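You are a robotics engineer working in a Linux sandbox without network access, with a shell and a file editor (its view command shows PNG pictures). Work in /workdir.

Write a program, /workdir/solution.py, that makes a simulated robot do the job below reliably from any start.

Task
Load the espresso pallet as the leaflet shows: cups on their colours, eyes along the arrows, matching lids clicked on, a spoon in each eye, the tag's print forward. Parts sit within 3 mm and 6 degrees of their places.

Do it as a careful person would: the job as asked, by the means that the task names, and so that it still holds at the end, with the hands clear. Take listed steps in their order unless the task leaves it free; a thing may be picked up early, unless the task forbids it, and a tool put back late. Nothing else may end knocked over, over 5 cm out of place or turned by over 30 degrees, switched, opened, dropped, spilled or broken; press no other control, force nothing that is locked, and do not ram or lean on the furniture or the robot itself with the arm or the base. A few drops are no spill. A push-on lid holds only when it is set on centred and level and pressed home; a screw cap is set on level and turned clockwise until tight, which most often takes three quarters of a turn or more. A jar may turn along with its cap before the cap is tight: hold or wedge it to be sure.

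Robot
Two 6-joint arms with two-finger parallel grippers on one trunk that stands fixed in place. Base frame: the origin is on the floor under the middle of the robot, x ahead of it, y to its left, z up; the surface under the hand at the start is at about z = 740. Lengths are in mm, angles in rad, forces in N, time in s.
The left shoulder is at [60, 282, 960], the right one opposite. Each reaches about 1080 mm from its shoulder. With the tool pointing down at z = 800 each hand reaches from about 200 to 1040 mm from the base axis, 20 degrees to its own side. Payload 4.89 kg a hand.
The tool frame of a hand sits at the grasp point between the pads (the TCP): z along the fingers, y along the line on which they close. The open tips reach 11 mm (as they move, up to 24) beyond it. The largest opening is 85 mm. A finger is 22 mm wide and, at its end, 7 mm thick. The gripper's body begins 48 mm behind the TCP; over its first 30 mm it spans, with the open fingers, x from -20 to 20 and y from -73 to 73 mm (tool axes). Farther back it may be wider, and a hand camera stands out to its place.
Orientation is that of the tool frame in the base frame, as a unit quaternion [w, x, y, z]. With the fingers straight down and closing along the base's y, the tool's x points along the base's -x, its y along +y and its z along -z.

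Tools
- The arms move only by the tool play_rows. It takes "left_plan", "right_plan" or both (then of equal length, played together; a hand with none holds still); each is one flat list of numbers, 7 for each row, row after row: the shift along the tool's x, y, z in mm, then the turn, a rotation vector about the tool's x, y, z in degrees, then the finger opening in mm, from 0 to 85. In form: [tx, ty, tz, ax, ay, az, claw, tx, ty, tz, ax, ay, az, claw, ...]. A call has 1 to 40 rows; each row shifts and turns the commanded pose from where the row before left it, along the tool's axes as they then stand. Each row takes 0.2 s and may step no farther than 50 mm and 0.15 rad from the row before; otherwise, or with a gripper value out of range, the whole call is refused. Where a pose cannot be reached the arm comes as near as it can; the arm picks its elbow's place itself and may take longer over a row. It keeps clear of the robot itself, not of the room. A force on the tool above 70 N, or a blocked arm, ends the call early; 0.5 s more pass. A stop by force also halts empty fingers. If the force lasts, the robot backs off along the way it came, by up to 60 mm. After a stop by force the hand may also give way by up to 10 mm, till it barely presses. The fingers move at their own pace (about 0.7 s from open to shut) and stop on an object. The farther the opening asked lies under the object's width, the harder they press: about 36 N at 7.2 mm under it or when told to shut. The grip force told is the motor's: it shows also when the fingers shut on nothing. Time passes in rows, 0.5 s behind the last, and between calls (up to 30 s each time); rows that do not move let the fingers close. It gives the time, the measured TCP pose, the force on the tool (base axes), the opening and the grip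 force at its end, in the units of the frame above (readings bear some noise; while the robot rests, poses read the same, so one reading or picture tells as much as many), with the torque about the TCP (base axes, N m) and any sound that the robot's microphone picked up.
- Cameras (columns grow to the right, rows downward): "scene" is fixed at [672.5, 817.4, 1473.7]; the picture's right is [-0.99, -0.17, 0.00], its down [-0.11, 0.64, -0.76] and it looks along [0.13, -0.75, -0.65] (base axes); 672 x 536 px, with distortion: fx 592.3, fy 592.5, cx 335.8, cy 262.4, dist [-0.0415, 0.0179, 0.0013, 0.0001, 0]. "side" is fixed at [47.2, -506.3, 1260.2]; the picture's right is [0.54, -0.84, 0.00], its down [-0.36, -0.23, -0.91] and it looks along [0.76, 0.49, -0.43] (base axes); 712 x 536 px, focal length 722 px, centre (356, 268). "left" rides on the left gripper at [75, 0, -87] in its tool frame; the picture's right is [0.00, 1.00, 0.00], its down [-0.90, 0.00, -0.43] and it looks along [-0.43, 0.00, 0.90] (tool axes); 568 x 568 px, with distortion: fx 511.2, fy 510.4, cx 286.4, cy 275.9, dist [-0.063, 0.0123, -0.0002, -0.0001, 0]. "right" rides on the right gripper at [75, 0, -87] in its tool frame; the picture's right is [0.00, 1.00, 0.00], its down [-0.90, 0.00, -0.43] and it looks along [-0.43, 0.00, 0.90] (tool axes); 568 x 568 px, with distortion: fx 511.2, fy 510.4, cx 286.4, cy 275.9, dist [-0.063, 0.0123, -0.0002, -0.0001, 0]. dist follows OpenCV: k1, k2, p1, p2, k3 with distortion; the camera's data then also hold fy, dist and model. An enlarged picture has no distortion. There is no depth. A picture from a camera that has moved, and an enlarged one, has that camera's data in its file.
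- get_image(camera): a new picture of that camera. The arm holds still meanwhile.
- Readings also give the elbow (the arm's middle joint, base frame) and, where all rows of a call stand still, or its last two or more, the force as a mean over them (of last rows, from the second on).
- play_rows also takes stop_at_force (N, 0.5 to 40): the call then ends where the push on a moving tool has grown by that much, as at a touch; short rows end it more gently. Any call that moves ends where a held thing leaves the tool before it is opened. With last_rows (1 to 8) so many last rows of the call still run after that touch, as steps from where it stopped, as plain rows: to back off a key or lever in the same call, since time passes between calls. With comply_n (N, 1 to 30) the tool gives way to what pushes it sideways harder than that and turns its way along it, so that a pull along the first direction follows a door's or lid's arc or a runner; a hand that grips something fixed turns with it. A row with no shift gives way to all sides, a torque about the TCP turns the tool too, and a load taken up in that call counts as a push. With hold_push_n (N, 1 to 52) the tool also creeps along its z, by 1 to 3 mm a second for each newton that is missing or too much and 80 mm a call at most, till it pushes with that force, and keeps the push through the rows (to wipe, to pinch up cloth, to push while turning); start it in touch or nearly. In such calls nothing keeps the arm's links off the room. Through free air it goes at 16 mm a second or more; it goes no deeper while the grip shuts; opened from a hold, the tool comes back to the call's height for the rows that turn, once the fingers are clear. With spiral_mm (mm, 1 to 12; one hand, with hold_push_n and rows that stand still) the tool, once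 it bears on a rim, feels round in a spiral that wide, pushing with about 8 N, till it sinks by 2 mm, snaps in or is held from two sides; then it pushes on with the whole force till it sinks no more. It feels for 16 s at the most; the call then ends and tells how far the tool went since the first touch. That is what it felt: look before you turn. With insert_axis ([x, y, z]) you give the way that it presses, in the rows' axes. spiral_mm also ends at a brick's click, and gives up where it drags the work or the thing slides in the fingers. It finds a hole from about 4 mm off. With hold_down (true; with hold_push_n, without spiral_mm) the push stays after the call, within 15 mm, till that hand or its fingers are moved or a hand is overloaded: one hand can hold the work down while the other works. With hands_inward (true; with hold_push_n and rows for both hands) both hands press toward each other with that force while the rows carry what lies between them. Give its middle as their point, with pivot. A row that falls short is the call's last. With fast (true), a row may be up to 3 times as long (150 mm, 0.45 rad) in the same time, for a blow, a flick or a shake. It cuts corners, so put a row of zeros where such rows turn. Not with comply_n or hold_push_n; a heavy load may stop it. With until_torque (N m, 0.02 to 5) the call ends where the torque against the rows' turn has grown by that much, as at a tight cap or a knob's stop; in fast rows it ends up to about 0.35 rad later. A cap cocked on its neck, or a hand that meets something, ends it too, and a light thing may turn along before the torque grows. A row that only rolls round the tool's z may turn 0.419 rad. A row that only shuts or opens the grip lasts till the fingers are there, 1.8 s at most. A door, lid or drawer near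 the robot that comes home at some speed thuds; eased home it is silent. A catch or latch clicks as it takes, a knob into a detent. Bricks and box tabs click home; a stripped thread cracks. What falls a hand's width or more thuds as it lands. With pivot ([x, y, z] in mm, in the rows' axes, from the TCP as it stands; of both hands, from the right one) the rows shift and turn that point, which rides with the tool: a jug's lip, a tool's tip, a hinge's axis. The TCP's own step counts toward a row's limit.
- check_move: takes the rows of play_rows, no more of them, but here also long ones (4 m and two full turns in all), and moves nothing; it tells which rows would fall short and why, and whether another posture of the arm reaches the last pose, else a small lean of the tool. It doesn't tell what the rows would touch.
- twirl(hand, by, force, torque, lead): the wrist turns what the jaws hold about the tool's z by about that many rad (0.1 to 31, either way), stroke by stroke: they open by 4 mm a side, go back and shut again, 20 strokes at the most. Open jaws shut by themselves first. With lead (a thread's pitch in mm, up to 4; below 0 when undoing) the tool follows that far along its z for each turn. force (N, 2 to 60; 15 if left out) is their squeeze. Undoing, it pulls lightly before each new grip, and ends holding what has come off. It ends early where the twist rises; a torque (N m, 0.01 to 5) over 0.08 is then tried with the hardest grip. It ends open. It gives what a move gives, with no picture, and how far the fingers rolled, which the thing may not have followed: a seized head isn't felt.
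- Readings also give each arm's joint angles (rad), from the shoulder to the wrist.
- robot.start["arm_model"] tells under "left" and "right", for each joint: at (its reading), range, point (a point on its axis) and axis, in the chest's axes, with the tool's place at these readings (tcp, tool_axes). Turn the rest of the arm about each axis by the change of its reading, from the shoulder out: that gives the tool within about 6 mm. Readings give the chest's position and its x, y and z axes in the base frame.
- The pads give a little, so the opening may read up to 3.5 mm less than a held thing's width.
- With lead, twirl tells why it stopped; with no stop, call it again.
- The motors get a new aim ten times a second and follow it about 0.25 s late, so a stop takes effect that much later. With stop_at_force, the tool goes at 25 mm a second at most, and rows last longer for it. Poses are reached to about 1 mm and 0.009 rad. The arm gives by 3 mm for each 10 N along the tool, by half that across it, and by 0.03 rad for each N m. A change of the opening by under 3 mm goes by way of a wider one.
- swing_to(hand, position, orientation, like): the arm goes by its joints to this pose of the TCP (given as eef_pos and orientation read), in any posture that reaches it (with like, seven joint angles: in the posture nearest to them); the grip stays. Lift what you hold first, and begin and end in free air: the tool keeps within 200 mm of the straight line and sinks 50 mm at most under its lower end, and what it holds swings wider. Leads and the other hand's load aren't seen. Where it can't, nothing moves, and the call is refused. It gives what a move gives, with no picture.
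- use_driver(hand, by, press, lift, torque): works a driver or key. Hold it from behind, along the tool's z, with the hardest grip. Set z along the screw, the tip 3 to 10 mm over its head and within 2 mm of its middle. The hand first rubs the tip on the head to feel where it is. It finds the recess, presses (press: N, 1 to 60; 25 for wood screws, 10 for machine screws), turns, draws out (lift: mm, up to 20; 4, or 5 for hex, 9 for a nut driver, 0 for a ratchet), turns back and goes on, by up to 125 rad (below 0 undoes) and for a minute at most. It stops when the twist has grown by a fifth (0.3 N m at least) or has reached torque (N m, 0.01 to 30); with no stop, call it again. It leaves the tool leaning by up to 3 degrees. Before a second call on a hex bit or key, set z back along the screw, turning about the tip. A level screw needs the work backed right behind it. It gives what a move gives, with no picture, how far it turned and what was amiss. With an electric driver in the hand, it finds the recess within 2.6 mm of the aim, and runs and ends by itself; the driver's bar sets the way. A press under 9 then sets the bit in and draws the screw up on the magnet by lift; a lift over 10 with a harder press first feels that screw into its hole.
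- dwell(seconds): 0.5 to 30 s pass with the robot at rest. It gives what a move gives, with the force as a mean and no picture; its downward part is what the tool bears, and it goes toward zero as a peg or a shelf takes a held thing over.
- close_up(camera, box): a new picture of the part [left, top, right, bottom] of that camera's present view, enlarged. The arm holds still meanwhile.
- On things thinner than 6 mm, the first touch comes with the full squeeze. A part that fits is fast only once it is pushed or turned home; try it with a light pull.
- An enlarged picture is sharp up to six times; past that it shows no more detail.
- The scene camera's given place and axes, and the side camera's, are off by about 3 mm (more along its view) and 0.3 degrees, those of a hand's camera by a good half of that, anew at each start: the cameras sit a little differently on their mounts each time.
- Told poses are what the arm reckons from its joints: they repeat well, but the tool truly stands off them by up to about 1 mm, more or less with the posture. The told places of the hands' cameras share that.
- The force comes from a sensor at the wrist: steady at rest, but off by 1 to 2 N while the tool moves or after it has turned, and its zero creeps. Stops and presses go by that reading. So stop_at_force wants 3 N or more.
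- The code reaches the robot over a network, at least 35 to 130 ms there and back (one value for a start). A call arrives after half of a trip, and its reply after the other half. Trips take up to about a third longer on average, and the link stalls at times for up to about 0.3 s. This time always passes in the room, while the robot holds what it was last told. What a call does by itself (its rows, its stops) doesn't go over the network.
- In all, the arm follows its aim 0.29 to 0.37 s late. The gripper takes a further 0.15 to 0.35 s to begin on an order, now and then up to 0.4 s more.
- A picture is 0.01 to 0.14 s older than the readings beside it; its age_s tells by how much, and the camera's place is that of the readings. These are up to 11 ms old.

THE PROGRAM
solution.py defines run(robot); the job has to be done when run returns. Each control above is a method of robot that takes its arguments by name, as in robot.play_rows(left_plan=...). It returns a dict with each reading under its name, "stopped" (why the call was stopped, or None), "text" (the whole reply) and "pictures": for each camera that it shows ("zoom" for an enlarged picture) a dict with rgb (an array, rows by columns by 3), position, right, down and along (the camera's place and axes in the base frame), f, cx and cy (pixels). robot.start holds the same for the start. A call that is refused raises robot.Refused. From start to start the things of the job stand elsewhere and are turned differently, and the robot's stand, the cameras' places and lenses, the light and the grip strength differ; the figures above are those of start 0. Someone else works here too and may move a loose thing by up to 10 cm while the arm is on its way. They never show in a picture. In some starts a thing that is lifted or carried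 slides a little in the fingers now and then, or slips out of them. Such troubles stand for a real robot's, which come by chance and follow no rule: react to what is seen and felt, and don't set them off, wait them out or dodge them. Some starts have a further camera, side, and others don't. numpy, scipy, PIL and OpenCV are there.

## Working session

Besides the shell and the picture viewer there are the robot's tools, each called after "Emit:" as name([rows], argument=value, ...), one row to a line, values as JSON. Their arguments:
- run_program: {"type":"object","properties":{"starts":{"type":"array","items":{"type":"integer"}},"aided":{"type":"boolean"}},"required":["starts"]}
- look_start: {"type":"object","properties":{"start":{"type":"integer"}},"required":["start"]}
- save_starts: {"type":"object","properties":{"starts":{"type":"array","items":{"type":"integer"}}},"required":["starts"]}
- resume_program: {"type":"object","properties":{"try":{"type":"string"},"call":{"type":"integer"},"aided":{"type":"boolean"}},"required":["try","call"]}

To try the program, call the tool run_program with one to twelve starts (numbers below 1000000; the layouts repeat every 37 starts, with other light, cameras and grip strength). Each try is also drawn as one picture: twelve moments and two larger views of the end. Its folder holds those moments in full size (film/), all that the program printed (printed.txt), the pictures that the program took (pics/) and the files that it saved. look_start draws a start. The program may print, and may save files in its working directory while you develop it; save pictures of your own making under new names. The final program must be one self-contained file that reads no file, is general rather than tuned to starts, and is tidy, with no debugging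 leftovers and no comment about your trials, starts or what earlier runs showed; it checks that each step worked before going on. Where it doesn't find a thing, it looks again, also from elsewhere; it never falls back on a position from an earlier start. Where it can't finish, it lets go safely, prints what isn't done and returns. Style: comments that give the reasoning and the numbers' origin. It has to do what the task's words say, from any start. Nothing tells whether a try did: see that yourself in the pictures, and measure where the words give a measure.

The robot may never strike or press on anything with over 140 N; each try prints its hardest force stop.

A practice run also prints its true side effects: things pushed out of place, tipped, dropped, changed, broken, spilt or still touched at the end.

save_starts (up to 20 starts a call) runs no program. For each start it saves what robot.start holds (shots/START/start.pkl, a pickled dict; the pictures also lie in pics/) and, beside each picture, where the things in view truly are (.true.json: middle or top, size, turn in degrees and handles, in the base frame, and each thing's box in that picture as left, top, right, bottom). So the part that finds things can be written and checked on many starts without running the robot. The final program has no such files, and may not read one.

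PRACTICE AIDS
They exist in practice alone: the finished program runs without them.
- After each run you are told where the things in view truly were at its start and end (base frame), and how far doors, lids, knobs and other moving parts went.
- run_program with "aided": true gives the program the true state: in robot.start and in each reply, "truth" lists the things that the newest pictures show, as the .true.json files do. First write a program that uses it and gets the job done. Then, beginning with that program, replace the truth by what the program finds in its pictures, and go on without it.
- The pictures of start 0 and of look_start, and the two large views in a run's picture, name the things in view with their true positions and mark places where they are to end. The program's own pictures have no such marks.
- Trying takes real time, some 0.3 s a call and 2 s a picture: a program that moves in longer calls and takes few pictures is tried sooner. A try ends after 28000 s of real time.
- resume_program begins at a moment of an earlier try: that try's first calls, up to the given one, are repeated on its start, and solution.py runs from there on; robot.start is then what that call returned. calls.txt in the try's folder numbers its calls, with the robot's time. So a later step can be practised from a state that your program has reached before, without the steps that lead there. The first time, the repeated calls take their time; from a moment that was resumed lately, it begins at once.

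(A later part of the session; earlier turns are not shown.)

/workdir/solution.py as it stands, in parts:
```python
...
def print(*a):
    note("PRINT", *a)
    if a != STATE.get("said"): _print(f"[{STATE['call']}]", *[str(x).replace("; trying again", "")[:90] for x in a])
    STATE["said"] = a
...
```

Emit:
run_program(starts=[224,225,226,227,228,229,230,231,232,233,234,235], aided=true)

```text
start 224: the program ran to its end; ended at 642 s after 351 calls; force stops 0; side effects: none; picture: runs/040_start224/film.png
truly, at the start (base frame, mm): espresso cup middle [833.0, 240.0, 779.0], turned -52.0 degrees; tasting spoon middle [715.0, -65.0, 787.0], turned -90.0 degrees; espresso cup middle [821.0, 353.0, 779.0], turned 102.0 degrees; tasting spoon middle [715.0, -115.0, 787.0], turned -90.0 degrees; espresso cup middle [665.0, 384.0, 779.0], turned 60.0 degrees; tasting spoon middle [715.0, -165.0, 787.0], turned -90.0 degrees; espresso cup middle [1011.0, 360.0, 771.0], turned -32.0 degrees; tasting spoon middle [715.0, -215.0, 787.0], turned -90.0 degrees; batch tag middle [700.0, 285.0, 766.0], turned -90.0 degrees; espresso lid middle [875.0, -287.0, 752.0], turned 136.0 degrees; espresso lid middle [777.0, -275.0, 754.0], turned -88.0 degrees; espresso lid middle [890.0, -100.0, 755.0], turned -90.0 degrees; espresso lid middle [645.0, 75.0, 752.0], turned 8.0 degrees; espresso pallet middle [815.0, 65.0, 765.0], turned -90.0 degrees; cup set board middle [800.0, 65.0, 768.0], turned -90.0 degrees
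truly, at the end (base frame, mm): espresso cup middle [871.0, 119.0, 799.0], turned 90.0 degrees; tasting spoon middle [871.0, 148.0, 809.0], turned 90.0 degrees; espresso cup middle [871.0, 11.0, 799.0], turned -90.0 degrees; tasting spoon middle [782.0, 149.0, 809.0], turned 90.0 degrees; espresso cup middle [782.0, 120.0, 799.0], turned 90.0 degrees; tasting spoon middle [871.0, -18.0, 809.0], turned -90.0 degrees; espresso cup middle [781.0, 11.0, 799.0], turned -89.0 degrees; tasting spoon middle [782.0, -18.0, 809.0], turned -90.0 degrees; batch tag middle [720.0, 65.0, 786.0], turned -90.0 degrees; espresso lid middle [871.0, 110.0, 829.0], turned -119.0 degrees; espresso lid middle [871.0, 20.0, 829.0], turned 19.0 degrees; espresso lid middle [782.0, 111.0, 829.0], turned 17.0 degrees; espresso lid middle [781.0, 20.0, 829.0], turned 0.0 degrees
[94] red cup: FORCED DROP row 8
[137] red lid: FORCED DROP row 18
[145] red lid: it lies otherwise than it seemed
[202] yellow lid: FORCED DROP row 12
calls 351 t 641.8 cpu 47

start 225: the program ran to its end; ended at 1125 s after 518 calls; force stops 0; side effects: none; picture: runs/040_start225/film.png
truly, at the start (base frame, mm): espresso cup middle [754.0, 282.0, 779.0], turned 1.0 degrees; tasting spoon middle [715.0, -15.0, 787.0], turned -90.0 degrees; espresso cup middle [836.0, 476.0, 771.0], turned 140.0 degrees; tasting spoon middle [715.0, -65.0, 787.0], turned -90.0 degrees; espresso cup middle [715.0, 505.0, 765.0], turned 112.0 degrees; tasting spoon middle [715.0, -115.0, 787.0], turned -90.0 degrees; espresso cup middle [618.0, 318.0, 771.0], turned -96.0 degrees; tasting spoon middle [715.0, -165.0, 787.0], turned -90.0 degrees; batch tag middle [700.0, 335.0, 766.0], turned -90.0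 degrees; espresso lid middle [904.0, -227.0, 753.0], turned 168.0 degrees; espresso lid middle [646.0, -204.0, 752.0], turned 27.0 degrees; espresso lid middle [882.0, -39.0, 755.0], turned 21.0 degrees; espresso lid middle [649.0, -45.0, 753.0], turned 11.0 degrees; espresso pallet middle [815.0, 115.0, 765.0], turned -90.0 degrees; cup set board middle [800.0, 115.0, 768.0], turned -90.0 degrees
truly, at the end (base frame, mm): espresso cup middle [871.0, 169.0, 799.0], turned 91.0 degrees; tasting spoon middle [870.0, 198.0, 809.0], turned 89.0 degrees; espresso cup middle [870.0, 61.0, 799.0], turned -89.0 degrees; tasting spoon middle [781.0, 198.0, 809.0], turned 89.0 degrees; espresso cup middle [780.0, 169.0, 799.0], turned 89.0 degrees; tasting spoon middle [871.0, 31.0, 809.0], turned -90.0 degrees; espresso cup middle [780.0, 61.0, 799.0], turned -88.0 degrees; tasting spoon middle [781.0, 32.0, 809.0], turned -90.0 degrees; batch tag middle [720.0, 114.0, 786.0], turned -91.0 degrees; espresso lid middle [871.0, 160.0, 829.0], turned -72.0 degrees; espresso lid middle [870.0, 69.0, 829.0], turned 132.0 degrees; espresso lid middle [780.0, 160.0, 829.0], turned 18.0 degrees; espresso lid middle [780.0, 69.0, 829.0], turned -12.0 degrees
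[91] red cup: it lies otherwise than it seemed
[130] red lid: FORCED DROP row 11
[160] yellow lid: FORCED DROP row 2
[167] yellow lid: it is no longer where it was
[273] yellow lid: it lies otherwise than it seemed
[276] yellow lid: it is no longer where it was
[281] yellow lid: it lies otherwise than it seemed
[284] yellow lid: it is no longer where it was
[352] yellow lid: it lies otherwise than it seemed
[358] yellow lid: the fingers missed it
[364] yellow lid: it lies otherwise than it seemed
[485] tag: FORCED DROP row 1
calls 518 t 1125.2 cpu 141

start 226: the program ran to its end; ended at 508 s after 263 calls; force stops 0; side effects: none; picture: runs/040_start226/film.png
truly, at the start (base frame, mm): espresso cup middle [788.0, 195.0, 779.0], turned -83.0 degrees; tasting spoon middle [715.0, -115.0, 787.0], turned -90.0 degrees; espresso cup middle [887.0, 218.0, 779.0], turned -160.0 degrees; tasting spoon middle [715.0, -165.0, 787.0], turned -90.0 degrees; espresso cup middle [621.0, 81.0, 771.0], turned -176.0 degrees; tasting spoon middle [715.0, -215.0, 787.0], turned -90.0 degrees; espresso cup middle [981.0, 376.0, 771.0], turned 127.0 degrees; tasting spoon middle [715.0, -265.0, 787.0], turned -90.0 degrees; batch tag middle [700.0, 235.0, 766.0], turned -90.0 degrees; espresso lid middle [647.0, -309.0, 752.0], turned -3.0 degrees; espresso lid middle [767.0, -335.0, 752.0], turned 150.0 degrees; espresso lid middle [947.0, -252.0, 754.0], turned 41.0 degrees; espresso lid middle [650.0, -95.0, 753.0], turned 25.0 degrees
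truly, at the end (base frame, mm): espresso cup middle [871.0, 70.0, 799.0], turned 91.0 degrees; tasting spoon middle [871.0, 99.0, 809.0], turned 89.0 degrees; espresso cup middle [871.0, -38.0, 799.0], turned -90.0 degrees; tasting spoon middle [715.0, -165.0, 787.0], turned -90.0 degrees; espresso cup middle [835.0, 38.0, 788.0], turned 2.0 degrees; tasting spoon middle [871.0, -67.0, 809.0], turned -89.0 degrees; espresso cup middle [781.0, -37.0, 799.0], turned -90.0 degrees; tasting spoon middle [781.0, -67.0, 809.0], turned -89.0 degrees; batch tag middle [720.0, 15.0, 786.0], turned -90.0 degrees; espresso lid middle [871.0, 61.0, 829.0], turned 159.0 degrees; espresso lid middle [871.0, -29.0, 829.0], turned -120.0 degrees; espresso lid middle [947.0, -252.0, 754.0], turned 41.0 degrees; espresso lid middle [780.0, -29.0, 829.0], turned 39.0 degrees
[35] orange cup: it lies otherwise than it seemed
[58] blue lid: FORCED DROP row 0
[108] red cup: FORCED DROP row 15
[115] red cup: no grip leads to its place
[123] FAILED the red cup can't be brought to its place
calls 263 t 507.6 cpu 51

start 227: the program ran to its end; ended at 993 s after 325 calls; force stops 0; side effects: none; picture: runs/040_start227/film.png
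truly, at the start (base frame, mm): espresso cup middle [726.0, 283.0, 771.0], turned 161.0 degrees; tasting spoon middle [815.0, -15.0, 787.0], turned -90.0 degrees; espresso cup middle [945.0, 307.0, 779.0], turned 26.0 degrees; tasting spoon middle [815.0, -65.0, 787.0], turned -90.0 degrees; espresso cup middle [952.0, 420.0, 779.0], turned -78.0 degrees; tasting spoon middle [815.0, -115.0, 787.0], turned -90.0 degrees; espresso cup middle [728.0, 129.0, 771.0], turned -154.0 degrees; tasting spoon middle [815.0, -165.0, 787.0], turned -90.0 degrees; batch tag middle [800.0, 335.0, 766.0], turned -90.0 degrees; espresso lid middle [906.0, -151.0, 755.0], turned -156.0 degrees; espresso lid middle [725.0, -136.0, 747.0], turned -165.0 degrees; espresso lid middle [1006.0, -196.0, 755.0], turned -49.0 degrees; espresso lid middle [750.0, -240.0, 751.0], turned 47.0 degrees; espresso pallet middle [915.0, 115.0, 765.0], turned -90.0 degrees; cup set board middle [900.0, 115.0, 768.0], turned -90.0 degrees
truly, at the end (base frame, mm): espresso cup middle [971.0, 167.0, 799.0], turned 89.0 degrees; tasting spoon middle [972.0, 197.0, 809.0], turned 87.0 degrees; espresso cup middle [971.0, 60.0, 799.0], turned -91.0 degrees; tasting spoon middle [877.0, 199.0, 809.0], turned 97.0 degrees; espresso cup middle [880.0, 170.0, 799.0], turned 95.0 degrees; tasting spoon middle [971.0, 30.0, 809.0], turned -90.0 degrees; espresso cup middle [868.0, 111.0, 800.0], turned -114.0 degrees; tasting spoon middle [815.0, -165.0, 787.0], turned -90.0 degrees; batch tag middle [819.0, 115.0, 786.0], turned -90.0 degrees; espresso lid middle [971.0, 159.0, 829.0], turned -158.0 degrees; espresso lid middle [971.0, 69.0, 829.0], turned -134.0 degrees; espresso lid middle [881.0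, 161.0, 829.0], turned -18.0 degrees; espresso lid middle [750.0, -240.0, 751.0], turned 47.0 degrees
[92] orange lid: FORCED DROP row 7
[140] yellow cup: FORCED DROP row 7
[147] yellow cup: no grip leads to its place
[155] FAILED the yellow cup can't be brought to its place
[222] red spoon: FORCED DROP row 26
calls 325 t 992.7 cpu 406

start 228: the program ran to its end; ended at 2548 s after 589 calls; force stops 0; side effects: none; picture: runs/040_start228/film.png
truly, at the start (base frame, mm): espresso cup middle [956.0, 438.0, 771.0], turned 97.0 degrees; tasting spoon middle [765.0, -115.0, 787.0], turned -90.0 degrees; espresso cup middle [923.0, 261.0, 779.0], turned -126.0 degrees; tasting spoon middle [765.0, -165.0, 787.0], turned -90.0 degrees; espresso cup middle [685.0, 268.0, 771.0], turned -98.0 degrees; tasting spoon middle [765.0, -215.0, 787.0], turned -90.0 degrees; espresso cup middle [660.0, 52.0, 771.0], turned -136.0 degrees; tasting spoon middle [765.0, -265.0, 787.0], turned -90.0 degrees; batch tag middle [750.0, 235.0, 766.0], turned -90.0 degrees; espresso lid middle [850.0, -135.0, 755.0], turned 88.0 degrees; espresso lid middle [778.0, -386.0, 747.0], turned -115.0 degrees; espresso lid middle [841.0, -245.0, 755.0], turned -159.0 degrees; espresso lid middle [677.0, -242.0, 747.0], turned 40.0 degrees; espresso pallet middle [865.0, 15.0, 765.0], turned -90.0 degrees; cup set board middle [850.0, 15.0, 768.0], turned -90.0 degrees
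truly, at the end (base frame, mm): espresso cup middle [921.0, 70.0, 799.0], turned 90.0 degrees; tasting spoon middle [921.0, 99.0, 809.0], turned 90.0 degrees; espresso cup middle [920.0, -38.0, 799.0], turned -90.0 degrees; tasting spoon middle [831.0, 99.0, 809.0], turned 88.0 degrees; espresso cup middle [832.0, 69.0, 799.0], turned 91.0 degrees; tasting spoon middle [914.0, -28.0, 837.0], turned 3.0 degrees; espresso cup middle [831.0, -38.0, 799.0], turned -90.0 degrees; tasting spoon middle [831.0, -68.0, 809.0], turned -90.0 degrees; batch tag middle [770.0, 15.0, 786.0], turned -90.0 degrees; espresso lid middle [921.0, 61.0, 829.0], turned 117.0 degrees; espresso lid middle [920.0, -30.0, 829.0], turned -71.0 degrees; espresso lid middle [832.0, 61.0, 829.0], turned -133.0 degrees; espresso lid middle [848.0, -102.0, 767.0], turned 90.0 degrees
[143] yellow lid: FORCED DROP row 5
[158] yellow lid: it lies otherwise than it seemed
[161] yellow lid: no grip leads to its place
[167] FAILED the yellow lid can't be brought to its place
[217] red spoon: FORCED DROP row 18
[306] orange spoon: FORCED DROP row 10
[390] orange spoon: it isn't to be seen
[545] FAILED the orange spoon can't be brought to its place
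calls 589 t 2547.9 cpu 1480

start 229: the program ran to its end; ended at 632 s after 326 calls; force stops 0; side effects: none; picture: runs/040_start229/film.png
truly, at the start (base frame, mm): espresso cup middle [925.0, 226.0, 779.0], turned 18.0 degrees; tasting spoon middle [715.0, -165.0, 787.0], turned -90.0 degrees; espresso cup middle [682.0, 271.0, 779.0], turned -61.0 degrees; tasting spoon middle [715.0, -215.0, 787.0], turned -90.0 degrees; espresso cup middle [644.0, 28.0, 776.0], turned 35.0 degrees; tasting spoon middle [715.0, -265.0, 787.0], turned -90.0 degrees; espresso cup middle [803.0, 166.0, 779.0], turned 16.0 degrees; tasting spoon middle [715.0, -315.0, 787.0], turned -90.0 degrees; batch tag middle [700.0, 185.0, 766.0], turned -90.0 degrees; espresso lid middle [886.0, -229.0, 755.0], turned 81.0 degrees; espresso lid middle [648.0, -255.0, 753.0], turned -39.0 degrees; espresso lid middle [633.0, -98.0, 751.0], turned -147.0 degrees; espresso lid middle [793.0, -455.0, 747.0], turned 47.0 degrees; espresso pallet middle [815.0, -35.0, 765.0], turned -90.0 degrees; cup set board middle [800.0, -35.0, 768.0], turned -90.0 degrees
truly, at the end (base frame, mm): espresso cup middle [870.0, 19.0, 799.0], turned 93.0 degrees; tasting spoon middle [868.0, 48.0, 809.0], turned 87.0 degrees; espresso cup middle [871.0, -89.0, 799.0], turned -90.0 degrees; tasting spoon middle [781.0, 49.0, 809.0], turned 87.0 degrees; espresso cup middle [780.0, 18.0, 799.0], turned 89.0 degrees; tasting spoon middle [871.0, -118.0, 809.0], turned -91.0 degrees; espresso cup middle [780.0, -89.0, 799.0], turned -90.0 degrees; tasting spoon middle [780.0, -118.0, 809.0], turned -92.0 degrees; batch tag middle [720.0, -34.0, 786.0], turned -90.0 degrees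; espresso lid middle [870.0, 10.0, 829.0], turned 113.0 degrees; espresso lid middle [871.0, -80.0, 829.0], turned -129.0 degrees; espresso lid middle [780.0, 10.0, 829.0], turned -134.0 degrees; espresso lid middle [780.0, -80.0, 829.0], turned 77.0 degrees
[24] blue cup: FORCED DROP row 0
[32] blue cup: it lies otherwise than it seemed
[125] red cup: FORCED DROP row 3
[222] red spoon: FORCED DROP row 8
calls 326 t 632.0 cpu 52

start 230: the program ran to its end; ended at 930 s after 458 calls; force stops 0; side effects: none; picture: runs/040_start230/film.png
truly, at the start (base frame, mm): espresso cup middle [868.0, 206.0, 779.0], turned 29.0 degrees; tasting spoon middle [715.0, -115.0, 787.0], turned -90.0 degrees; espresso cup middle [633.0, 288.0, 771.0], turned -135.0 degrees; tasting spoon middle [715.0, -165.0, 787.0], turned -90.0 degrees; espresso cup middle [739.0, 398.0, 759.0], turned 13.0 degrees; tasting spoon middle [715.0, -215.0, 787.0], turned -90.0 degrees; espresso cup middle [1007.0, 334.0, 771.0], turned 29.0 degrees; tasting spoon middle [715.0, -265.0, 787.0], turned -90.0 degrees; batch tag middle [700.0, 235.0, 766.0], turned -90.0 degrees; espresso lid middle [654.0, -111.0, 754.0], turned -83.0 degrees; espresso lid middle [850.0, -398.0, 747.0], turned -7.0 degrees; espresso lid middle [924.0, -162.0, 755.0], turned -14.0 degrees; espresso lid middle [742.0, -387.0, 747.0], turned 77.0 degrees; espresso pallet middle [815.0, 15.0, 765.0], turned -90.0 degrees; cup set board middle [800.0, 15.0, 768.0], turned -90.0 degrees
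truly, at the end (base frame, mm): espresso cup middle [871.0, 68.0, 799.0], turned 89.0 degrees; tasting spoon middle [871.0, 97.0, 809.0], turned 90.0 degrees; espresso cup middle [870.0, -39.0, 799.0], turned -90.0 degrees; tasting spoon middle [781.0, 99.0, 809.0], turned 89.0 degrees; espresso cup middle [781.0, 70.0, 799.0], turned 89.0 degrees; tasting spoon middle [870.0, -69.0, 809.0], turned -91.0 degrees; espresso cup middle [781.0, -40.0, 799.0], turned -90.0 degrees; tasting spoon middle [781.0, -69.0, 809.0], turned -90.0 degrees; batch tag middle [720.0, 15.0, 786.0], turned -90.0 degrees; espresso lid middle [870.0, 59.0, 829.0], turned 30.0 degrees; espresso lid middle [870.0, -31.0, 829.0], turned 39.0 degrees; espresso lid middle [781.0, 61.0, 829.0], turned 1.0 degrees; espresso lid middle [781.0, -31.0, 829.0], turned 117.0 degrees
[24] blue cup: FORCED DROP row 7
[68] blue lid: stopped in row 3 (left hand): the held thing left the tool; the commanded pose i
[204] blue spoon: FORCED DROP row 4
[224] blue spoon: it isn't held out as it seemed
[252] blue spoon: stopped in row 6 (right hand): the held thing left the tool; the commanded pos
[395] tag: FORCED DROP row 3
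[410] tag: stopped in row 7 (left hand): the held thing left the tool; the commanded pose is now
calls 458 t 929.9 cpu 136

start 231: the program ran to its end; ended at 634 s after 343 calls; force stops 0; side effects: none; picture: runs/040_start231/film.png
truly, at the start (base frame, mm): espresso cup middle [609.0, 327.0, 759.0], turned 86.0 degrees; tasting spoon middle [715.0, -65.0, 787.0], turned -90.0 degrees; espresso cup middle [890.0, 285.0, 779.0], turned 53.0 degrees; tasting spoon middle [715.0, -115.0, 787.0], turned -90.0 degrees; espresso cup middle [802.0, 454.0, 759.0], turned -6.0 degrees; tasting spoon middle [715.0, -165.0, 787.0], turned -90.0 degrees; espresso cup middle [925.0, 480.0, 771.0], turned -9.0 degrees; tasting spoon middle [715.0, -215.0, 787.0], turned -90.0 degrees; batch tag middle [700.0, 285.0, 766.0], turned -90.0 degrees; espresso lid middle [620.0, -105.0, 747.0], turned -60.0 degrees; espresso lid middle [654.0, -300.0, 747.0], turned -41.0 degrees; espresso lid middle [767.0, -284.0, 752.0], turned -106.0 degrees; espresso lid middle [1035.0, -207.0, 747.0], turned -5.0 degrees; espresso pallet middle [815.0, 65.0, 765.0], turned -90.0 degrees; cup set board middle [800.0, 65.0, 768.0], turned -90.0 degrees
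truly, at the end (base frame, mm): espresso cup middle [871.0, 120.0, 799.0], turned 90.0 degrees; tasting spoon middle [870.0, 150.0, 809.0], turned 88.0 degrees; espresso cup middle [871.0, 10.0, 799.0], turned -90.0 degrees; tasting spoon middle [780.0, 147.0, 809.0], turned 88.0 degrees; espresso cup middle [780.0, 118.0, 799.0], turned 89.0 degrees; tasting spoon middle [871.0, -20.0, 809.0], turned -90.0 degrees; espresso cup middle [780.0, 11.0, 799.0], turned -89.0 degrees; tasting spoon middle [781.0, -18.0, 809.0], turned -90.0 degrees; batch tag middle [720.0, 64.0, 786.0], turned -90.0 degrees; espresso lid middle [871.0, 111.0, 829.0], turned -45.0 degrees; espresso lid middle [871.0, 19.0, 829.0], turned -41.0 degrees; espresso lid middle [780.0, 109.0, 829.0], turned -1.0 degrees; espresso lid middle [780.0, 20.0, 829.0], turned 27.0 degrees
[24] blue cup: FORCED DROP row 8
[80] orange cup: FORCED DROP row 23
[128] orange lid: it lies otherwise than it seemed
[220] yellow lid: FORCED DROP row 10
calls 343 t 633.7 cpu 44

start 232: the program ran to its end; ended at 626 s after 329 calls; force stops 0; side effects: none; picture: runs/040_start232/film.png
truly, at the start (base frame, mm): espresso cup middle [766.0, 361.0, 771.0], turned -110.0 degrees; tasting spoon middle [765.0, -165.0, 787.0], turned -90.0 degrees; espresso cup middle [960.0, 266.0, 779.0], turned -80.0 degrees; tasting spoon middle [765.0, -215.0, 787.0], turned -90.0 degrees; espresso cup middle [681.0, 44.0, 771.0], turned 133.0 degrees; tasting spoon middle [765.0, -265.0, 787.0], turned -90.0 degrees; espresso cup middle [867.0, 123.0, 779.0], turned -105.0 degrees; tasting spoon middle [765.0, -315.0, 787.0], turned -90.0 degrees; batch tag middle [750.0, 185.0, 766.0],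 turned -90.0 degrees; espresso lid middle [769.0, -368.0, 755.0], turned 88.0 degrees; espresso lid middle [974.0, -355.0, 754.0], turned -149.0 degrees; espresso lid middle [948.0, -251.0, 755.0], turned -133.0 degrees; espresso lid middle [687.0, -169.0, 752.0], turned -11.0 degrees
truly, at the end (base frame, mm): espresso cup middle [921.0, 19.0, 799.0], turned 90.0 degrees; tasting spoon middle [921.0, 49.0, 809.0], turned 87.0 degrees; espresso cup middle [921.0, -87.0, 799.0], turned -89.0 degrees; tasting spoon middle [831.0, 48.0, 809.0], turned 90.0 degrees; espresso cup middle [831.0, 18.0, 799.0], turned 90.0 degrees; tasting spoon middle [921.0, -117.0, 809.0], turned -89.0 degrees; espresso cup middle [831.0, -87.0, 799.0], turned -89.0 degrees; tasting spoon middle [831.0, -117.0, 809.0], turned -92.0 degrees; batch tag middle [770.0, -35.0, 786.0], turned -90.0 degrees; espresso lid middle [921.0, 11.0, 829.0], turned 64.0 degrees; espresso lid middle [921.0, -79.0, 829.0], turned -104.0 degrees; espresso lid middle [831.0, 9.0, 829.0], turned -161.0 degrees; espresso lid middle [831.0, -79.0, 829.0], turned -10.0 degrees
[55] blue lid: FORCED DROP row 9
[140] red lid: FORCED DROP row 15
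[146] red lid: it lies otherwise than it seemed
[258] orange spoon: FORCED DROP row 1
calls 329 t 625.8 cpu 55

start 233: the program ran to its end; ended at 691 s after 352 calls; force stops 0; side effects: none; picture: runs/040_start233/film.png
truly, at the start (base frame, mm): espresso cup middle [825.0, 171.0, 779.0], turned -8.0 degrees; tasting spoon middle [715.0, -115.0, 787.0], turned -90.0 degrees; espresso cup middle [892.0, 406.0, 759.0], turned 163.0 degrees; tasting spoon middle [715.0, -165.0, 787.0], turned -90.0 degrees; espresso cup middle [675.0, 379.0, 771.0], turned 55.0 degrees; tasting spoon middle [715.0, -215.0, 787.0], turned -90.0 degrees; espresso cup middle [996.0, 308.0, 771.0], turned -114.0 degrees; tasting spoon middle [715.0, -265.0, 787.0], turned -90.0 degrees; batch tag middle [700.0, 235.0, 766.0], turned -90.0 degrees; espresso lid middle [604.0, -175.0, 747.0], turned 151.0 degrees; espresso lid middle [784.0, -394.0, 747.0], turned -15.0 degrees; espresso lid middle [929.0, -143.0, 755.0], turned -7.0 degrees; espresso lid middle [887.0, -303.0, 755.0], turned 93.0 degrees
truly, at the end (base frame, mm): espresso cup middle [872.0, 69.0, 799.0], turned 90.0 degrees; tasting spoon middle [871.0, 99.0, 809.0], turned 88.0 degrees; espresso cup middle [871.0, -38.0, 799.0], turned -90.0 degrees; tasting spoon middle [781.0, 98.0, 809.0], turned 91.0 degrees; espresso cup middle [782.0, 69.0, 799.0], turned 90.0 degrees; tasting spoon middle [870.0, -68.0, 809.0], turned -92.0 degrees; espresso cup middle [781.0, -39.0, 799.0], turned -89.0 degrees; tasting spoon middle [781.0, -69.0, 809.0], turned -91.0 degrees; batch tag middle [720.0, 14.0, 786.0], turned -90.0 degrees; espresso lid middle [872.0, 60.0, 829.0], turned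 -164.0 degrees; espresso lid middle [871.0, -30.0, 829.0], turned 30.0 degrees; espresso lid middle [782.0, 60.0, 829.0], turned 134.0 degrees; espresso lid middle [781.0, -31.0, 829.0], turned 109.0 degrees
[126] yellow cup: FORCED DROP row 11
[153] red lid: FORCED DROP row 19
[161] red lid: it lies otherwise than it seemed
[321] tag: FORCED DROP row 0
calls 352 t 691.2 cpu 59

start 234: the program ran to its end; ended at 693 s after 376 calls; force stops 0; side effects: none; picture: runs/040_start234/film.png
truly, at the start (base frame, mm): espresso cup middle [840.0, 159.0, 779.0], turned 19.0 degrees; tasting spoon middle [715.0, -165.0, 787.0], turned -90.0 degrees; espresso cup middle [985.0, 307.0, 760.0], turned -32.0 degrees; tasting spoon middle [715.0, -215.0, 787.0], turned -90.0 degrees; espresso cup middle [786.0, 292.0, 779.0], turned 98.0 degrees; tasting spoon middle [715.0, -265.0, 787.0], turned -90.0 degrees; espresso cup middle [679.0, 289.0, 779.0], turned -142.0 degrees; tasting spoon middle [715.0, -315.0, 787.0], turned -90.0 degrees; batch tag middle [700.0, 185.0, 766.0], turned -90.0 degrees; espresso lid middle [626.0, -211.0, 747.0], turned -163.0 degrees; espresso lid middle [764.0, -379.0, 753.0], turned 80.0 degrees; espresso lid middle [888.0, -334.0, 755.0], turned -36.0 degrees; espresso lid middle [647.0, -48.0, 753.0], turned -132.0 degrees; espresso pallet middle [815.0, -35.0, 765.0], turned -90.0 degrees; cup set board middle [800.0, -35.0, 768.0], turned -90.0 degrees
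truly, at the end (base frame, mm): espresso cup middle [871.0, 18.0, 799.0], turned 91.0 degrees; tasting spoon middle [871.0, 48.0, 809.0], turned 88.0 degrees; espresso cup middle [871.0, -89.0, 799.0], turned -90.0 degrees; tasting spoon middle [781.0, 47.0, 809.0], turned 90.0 degrees; espresso cup middle [781.0, 17.0, 799.0], turned 90.0 degrees; tasting spoon middle [870.0, -119.0, 809.0], turned -91.0 degrees; espresso cup middle [780.0, -88.0, 799.0], turned -90.0 degrees; tasting spoon middle [781.0, -118.0, 809.0], turned -91.0 degrees; batch tag middle [720.0, -36.0, 786.0], turned -90.0 degrees; espresso lid middle [871.0, 10.0, 829.0], turned -162.0 degrees; espresso lid middle [871.0, -81.0, 829.0], turned 107.0 degrees; espresso lid middle [781.0, 9.0, 829.0], turned -21.0 degrees; espresso lid middle [780.0, -80.0, 829.0], turned -132.0 degrees
[24] blue cup: FORCED DROP row 9
[114] orange lid: FORCED DROP row 3
[294] tag: FORCED DROP row 5
calls 376 t 693.2 cpu 63

start 235: the program ran to its end; ended at 598 s after 323 calls; force stops 0; side effects: none; picture: runs/040_start235/film.png
truly, at the start (base frame, mm): espresso cup middle [787.0, 399.0, 771.0], turned 91.0 degrees; tasting spoon middle [715.0, -115.0, 787.0], turned -90.0 degrees; espresso cup middle [776.0, 207.0, 779.0], turned -122.0 degrees; tasting spoon middle [715.0, -165.0, 787.0], turned -90.0 degrees; espresso cup middle [899.0, 171.0, 779.0], turned 146.0 degrees; tasting spoon middle [715.0, -215.0, 787.0], turned -90.0 degrees; espresso cup middle [1043.0, 282.0, 771.0], turned 165.0 degrees; tasting spoon middle [715.0, -265.0, 787.0], turned -90.0 degrees; batch tag middle [700.0, 235.0, 766.0], turned -90.0 degrees; espresso lid middle [933.0, -288.0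, 755.0], turned -169.0 degrees; espresso lid middle [648.0, -226.0, 753.0], turned 102.0 degrees; espresso lid middle [844.0, -360.0, 747.0], turned 72.0 degrees; espresso lid middle [649.0, -42.0, 753.0], turned 32.0 degrees; espresso pallet middle [815.0, 15.0, 765.0], turned -90.0 degrees; cup set board middle [800.0, 15.0, 768.0], turned -90.0 degrees
truly, at the end (base frame, mm): espresso cup middle [870.0, 69.0, 799.0], turned 90.0 degrees; tasting spoon middle [870.0, 99.0, 809.0], turned 88.0 degrees; espresso cup middle [871.0, -39.0, 799.0], turned -89.0 degrees; tasting spoon middle [781.0, 98.0, 809.0], turned 88.0 degrees; espresso cup middle [780.0, 69.0, 799.0], turned 88.0 degrees; tasting spoon middle [871.0, -68.0, 809.0], turned -89.0 degrees; espresso cup middle [781.0, -39.0, 799.0], turned -92.0 degrees; tasting spoon middle [780.0, -68.0, 809.0], turned -92.0 degrees; batch tag middle [720.0, 15.0, 786.0], turned -90.0 degrees; espresso lid middle [870.0, 61.0, 829.0], turned -138.0 degrees; espresso lid middle [871.0, -30.0, 829.0], turned -19.0 degrees; espresso lid middle [780.0, 60.0, 829.0], turned 161.0 degrees; espresso lid middle [782.0, -30.0, 829.0], turned 52.0 degrees
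[94] red cup: FORCED DROP row 7
[169] yellow lid: FORCED DROP row 2
[288] tag: FORCED DROP row 0
calls 323 t 598.2 cpu 59
```

```bash
cd /workdir && cat build.sh && ./build.sh final && wc -l solution.py && awk 'length>100' solution.py | head && python -c "import ast;ast.parse(open('solution.py').read());print('ok')" && grep -n -i -E "truth|debug|open\(|pickle|savez|imwrite|\.save\(" solution.py | head -20; cp solution.py final_v1.py; md5sum solution.py
```

```text
#!/bin/bash
cd /workdir; cat dev/p[0-9]_*.py > solution.py; [ "$1" = final ] || cat dev/debug.py >> solution.py; python -m py_compile solution.py && wc -l solution.py
2507 solution.py
2507 solution.py
ok
13672e6235cc5e29bebf35bbe10049bf  solution.py
```

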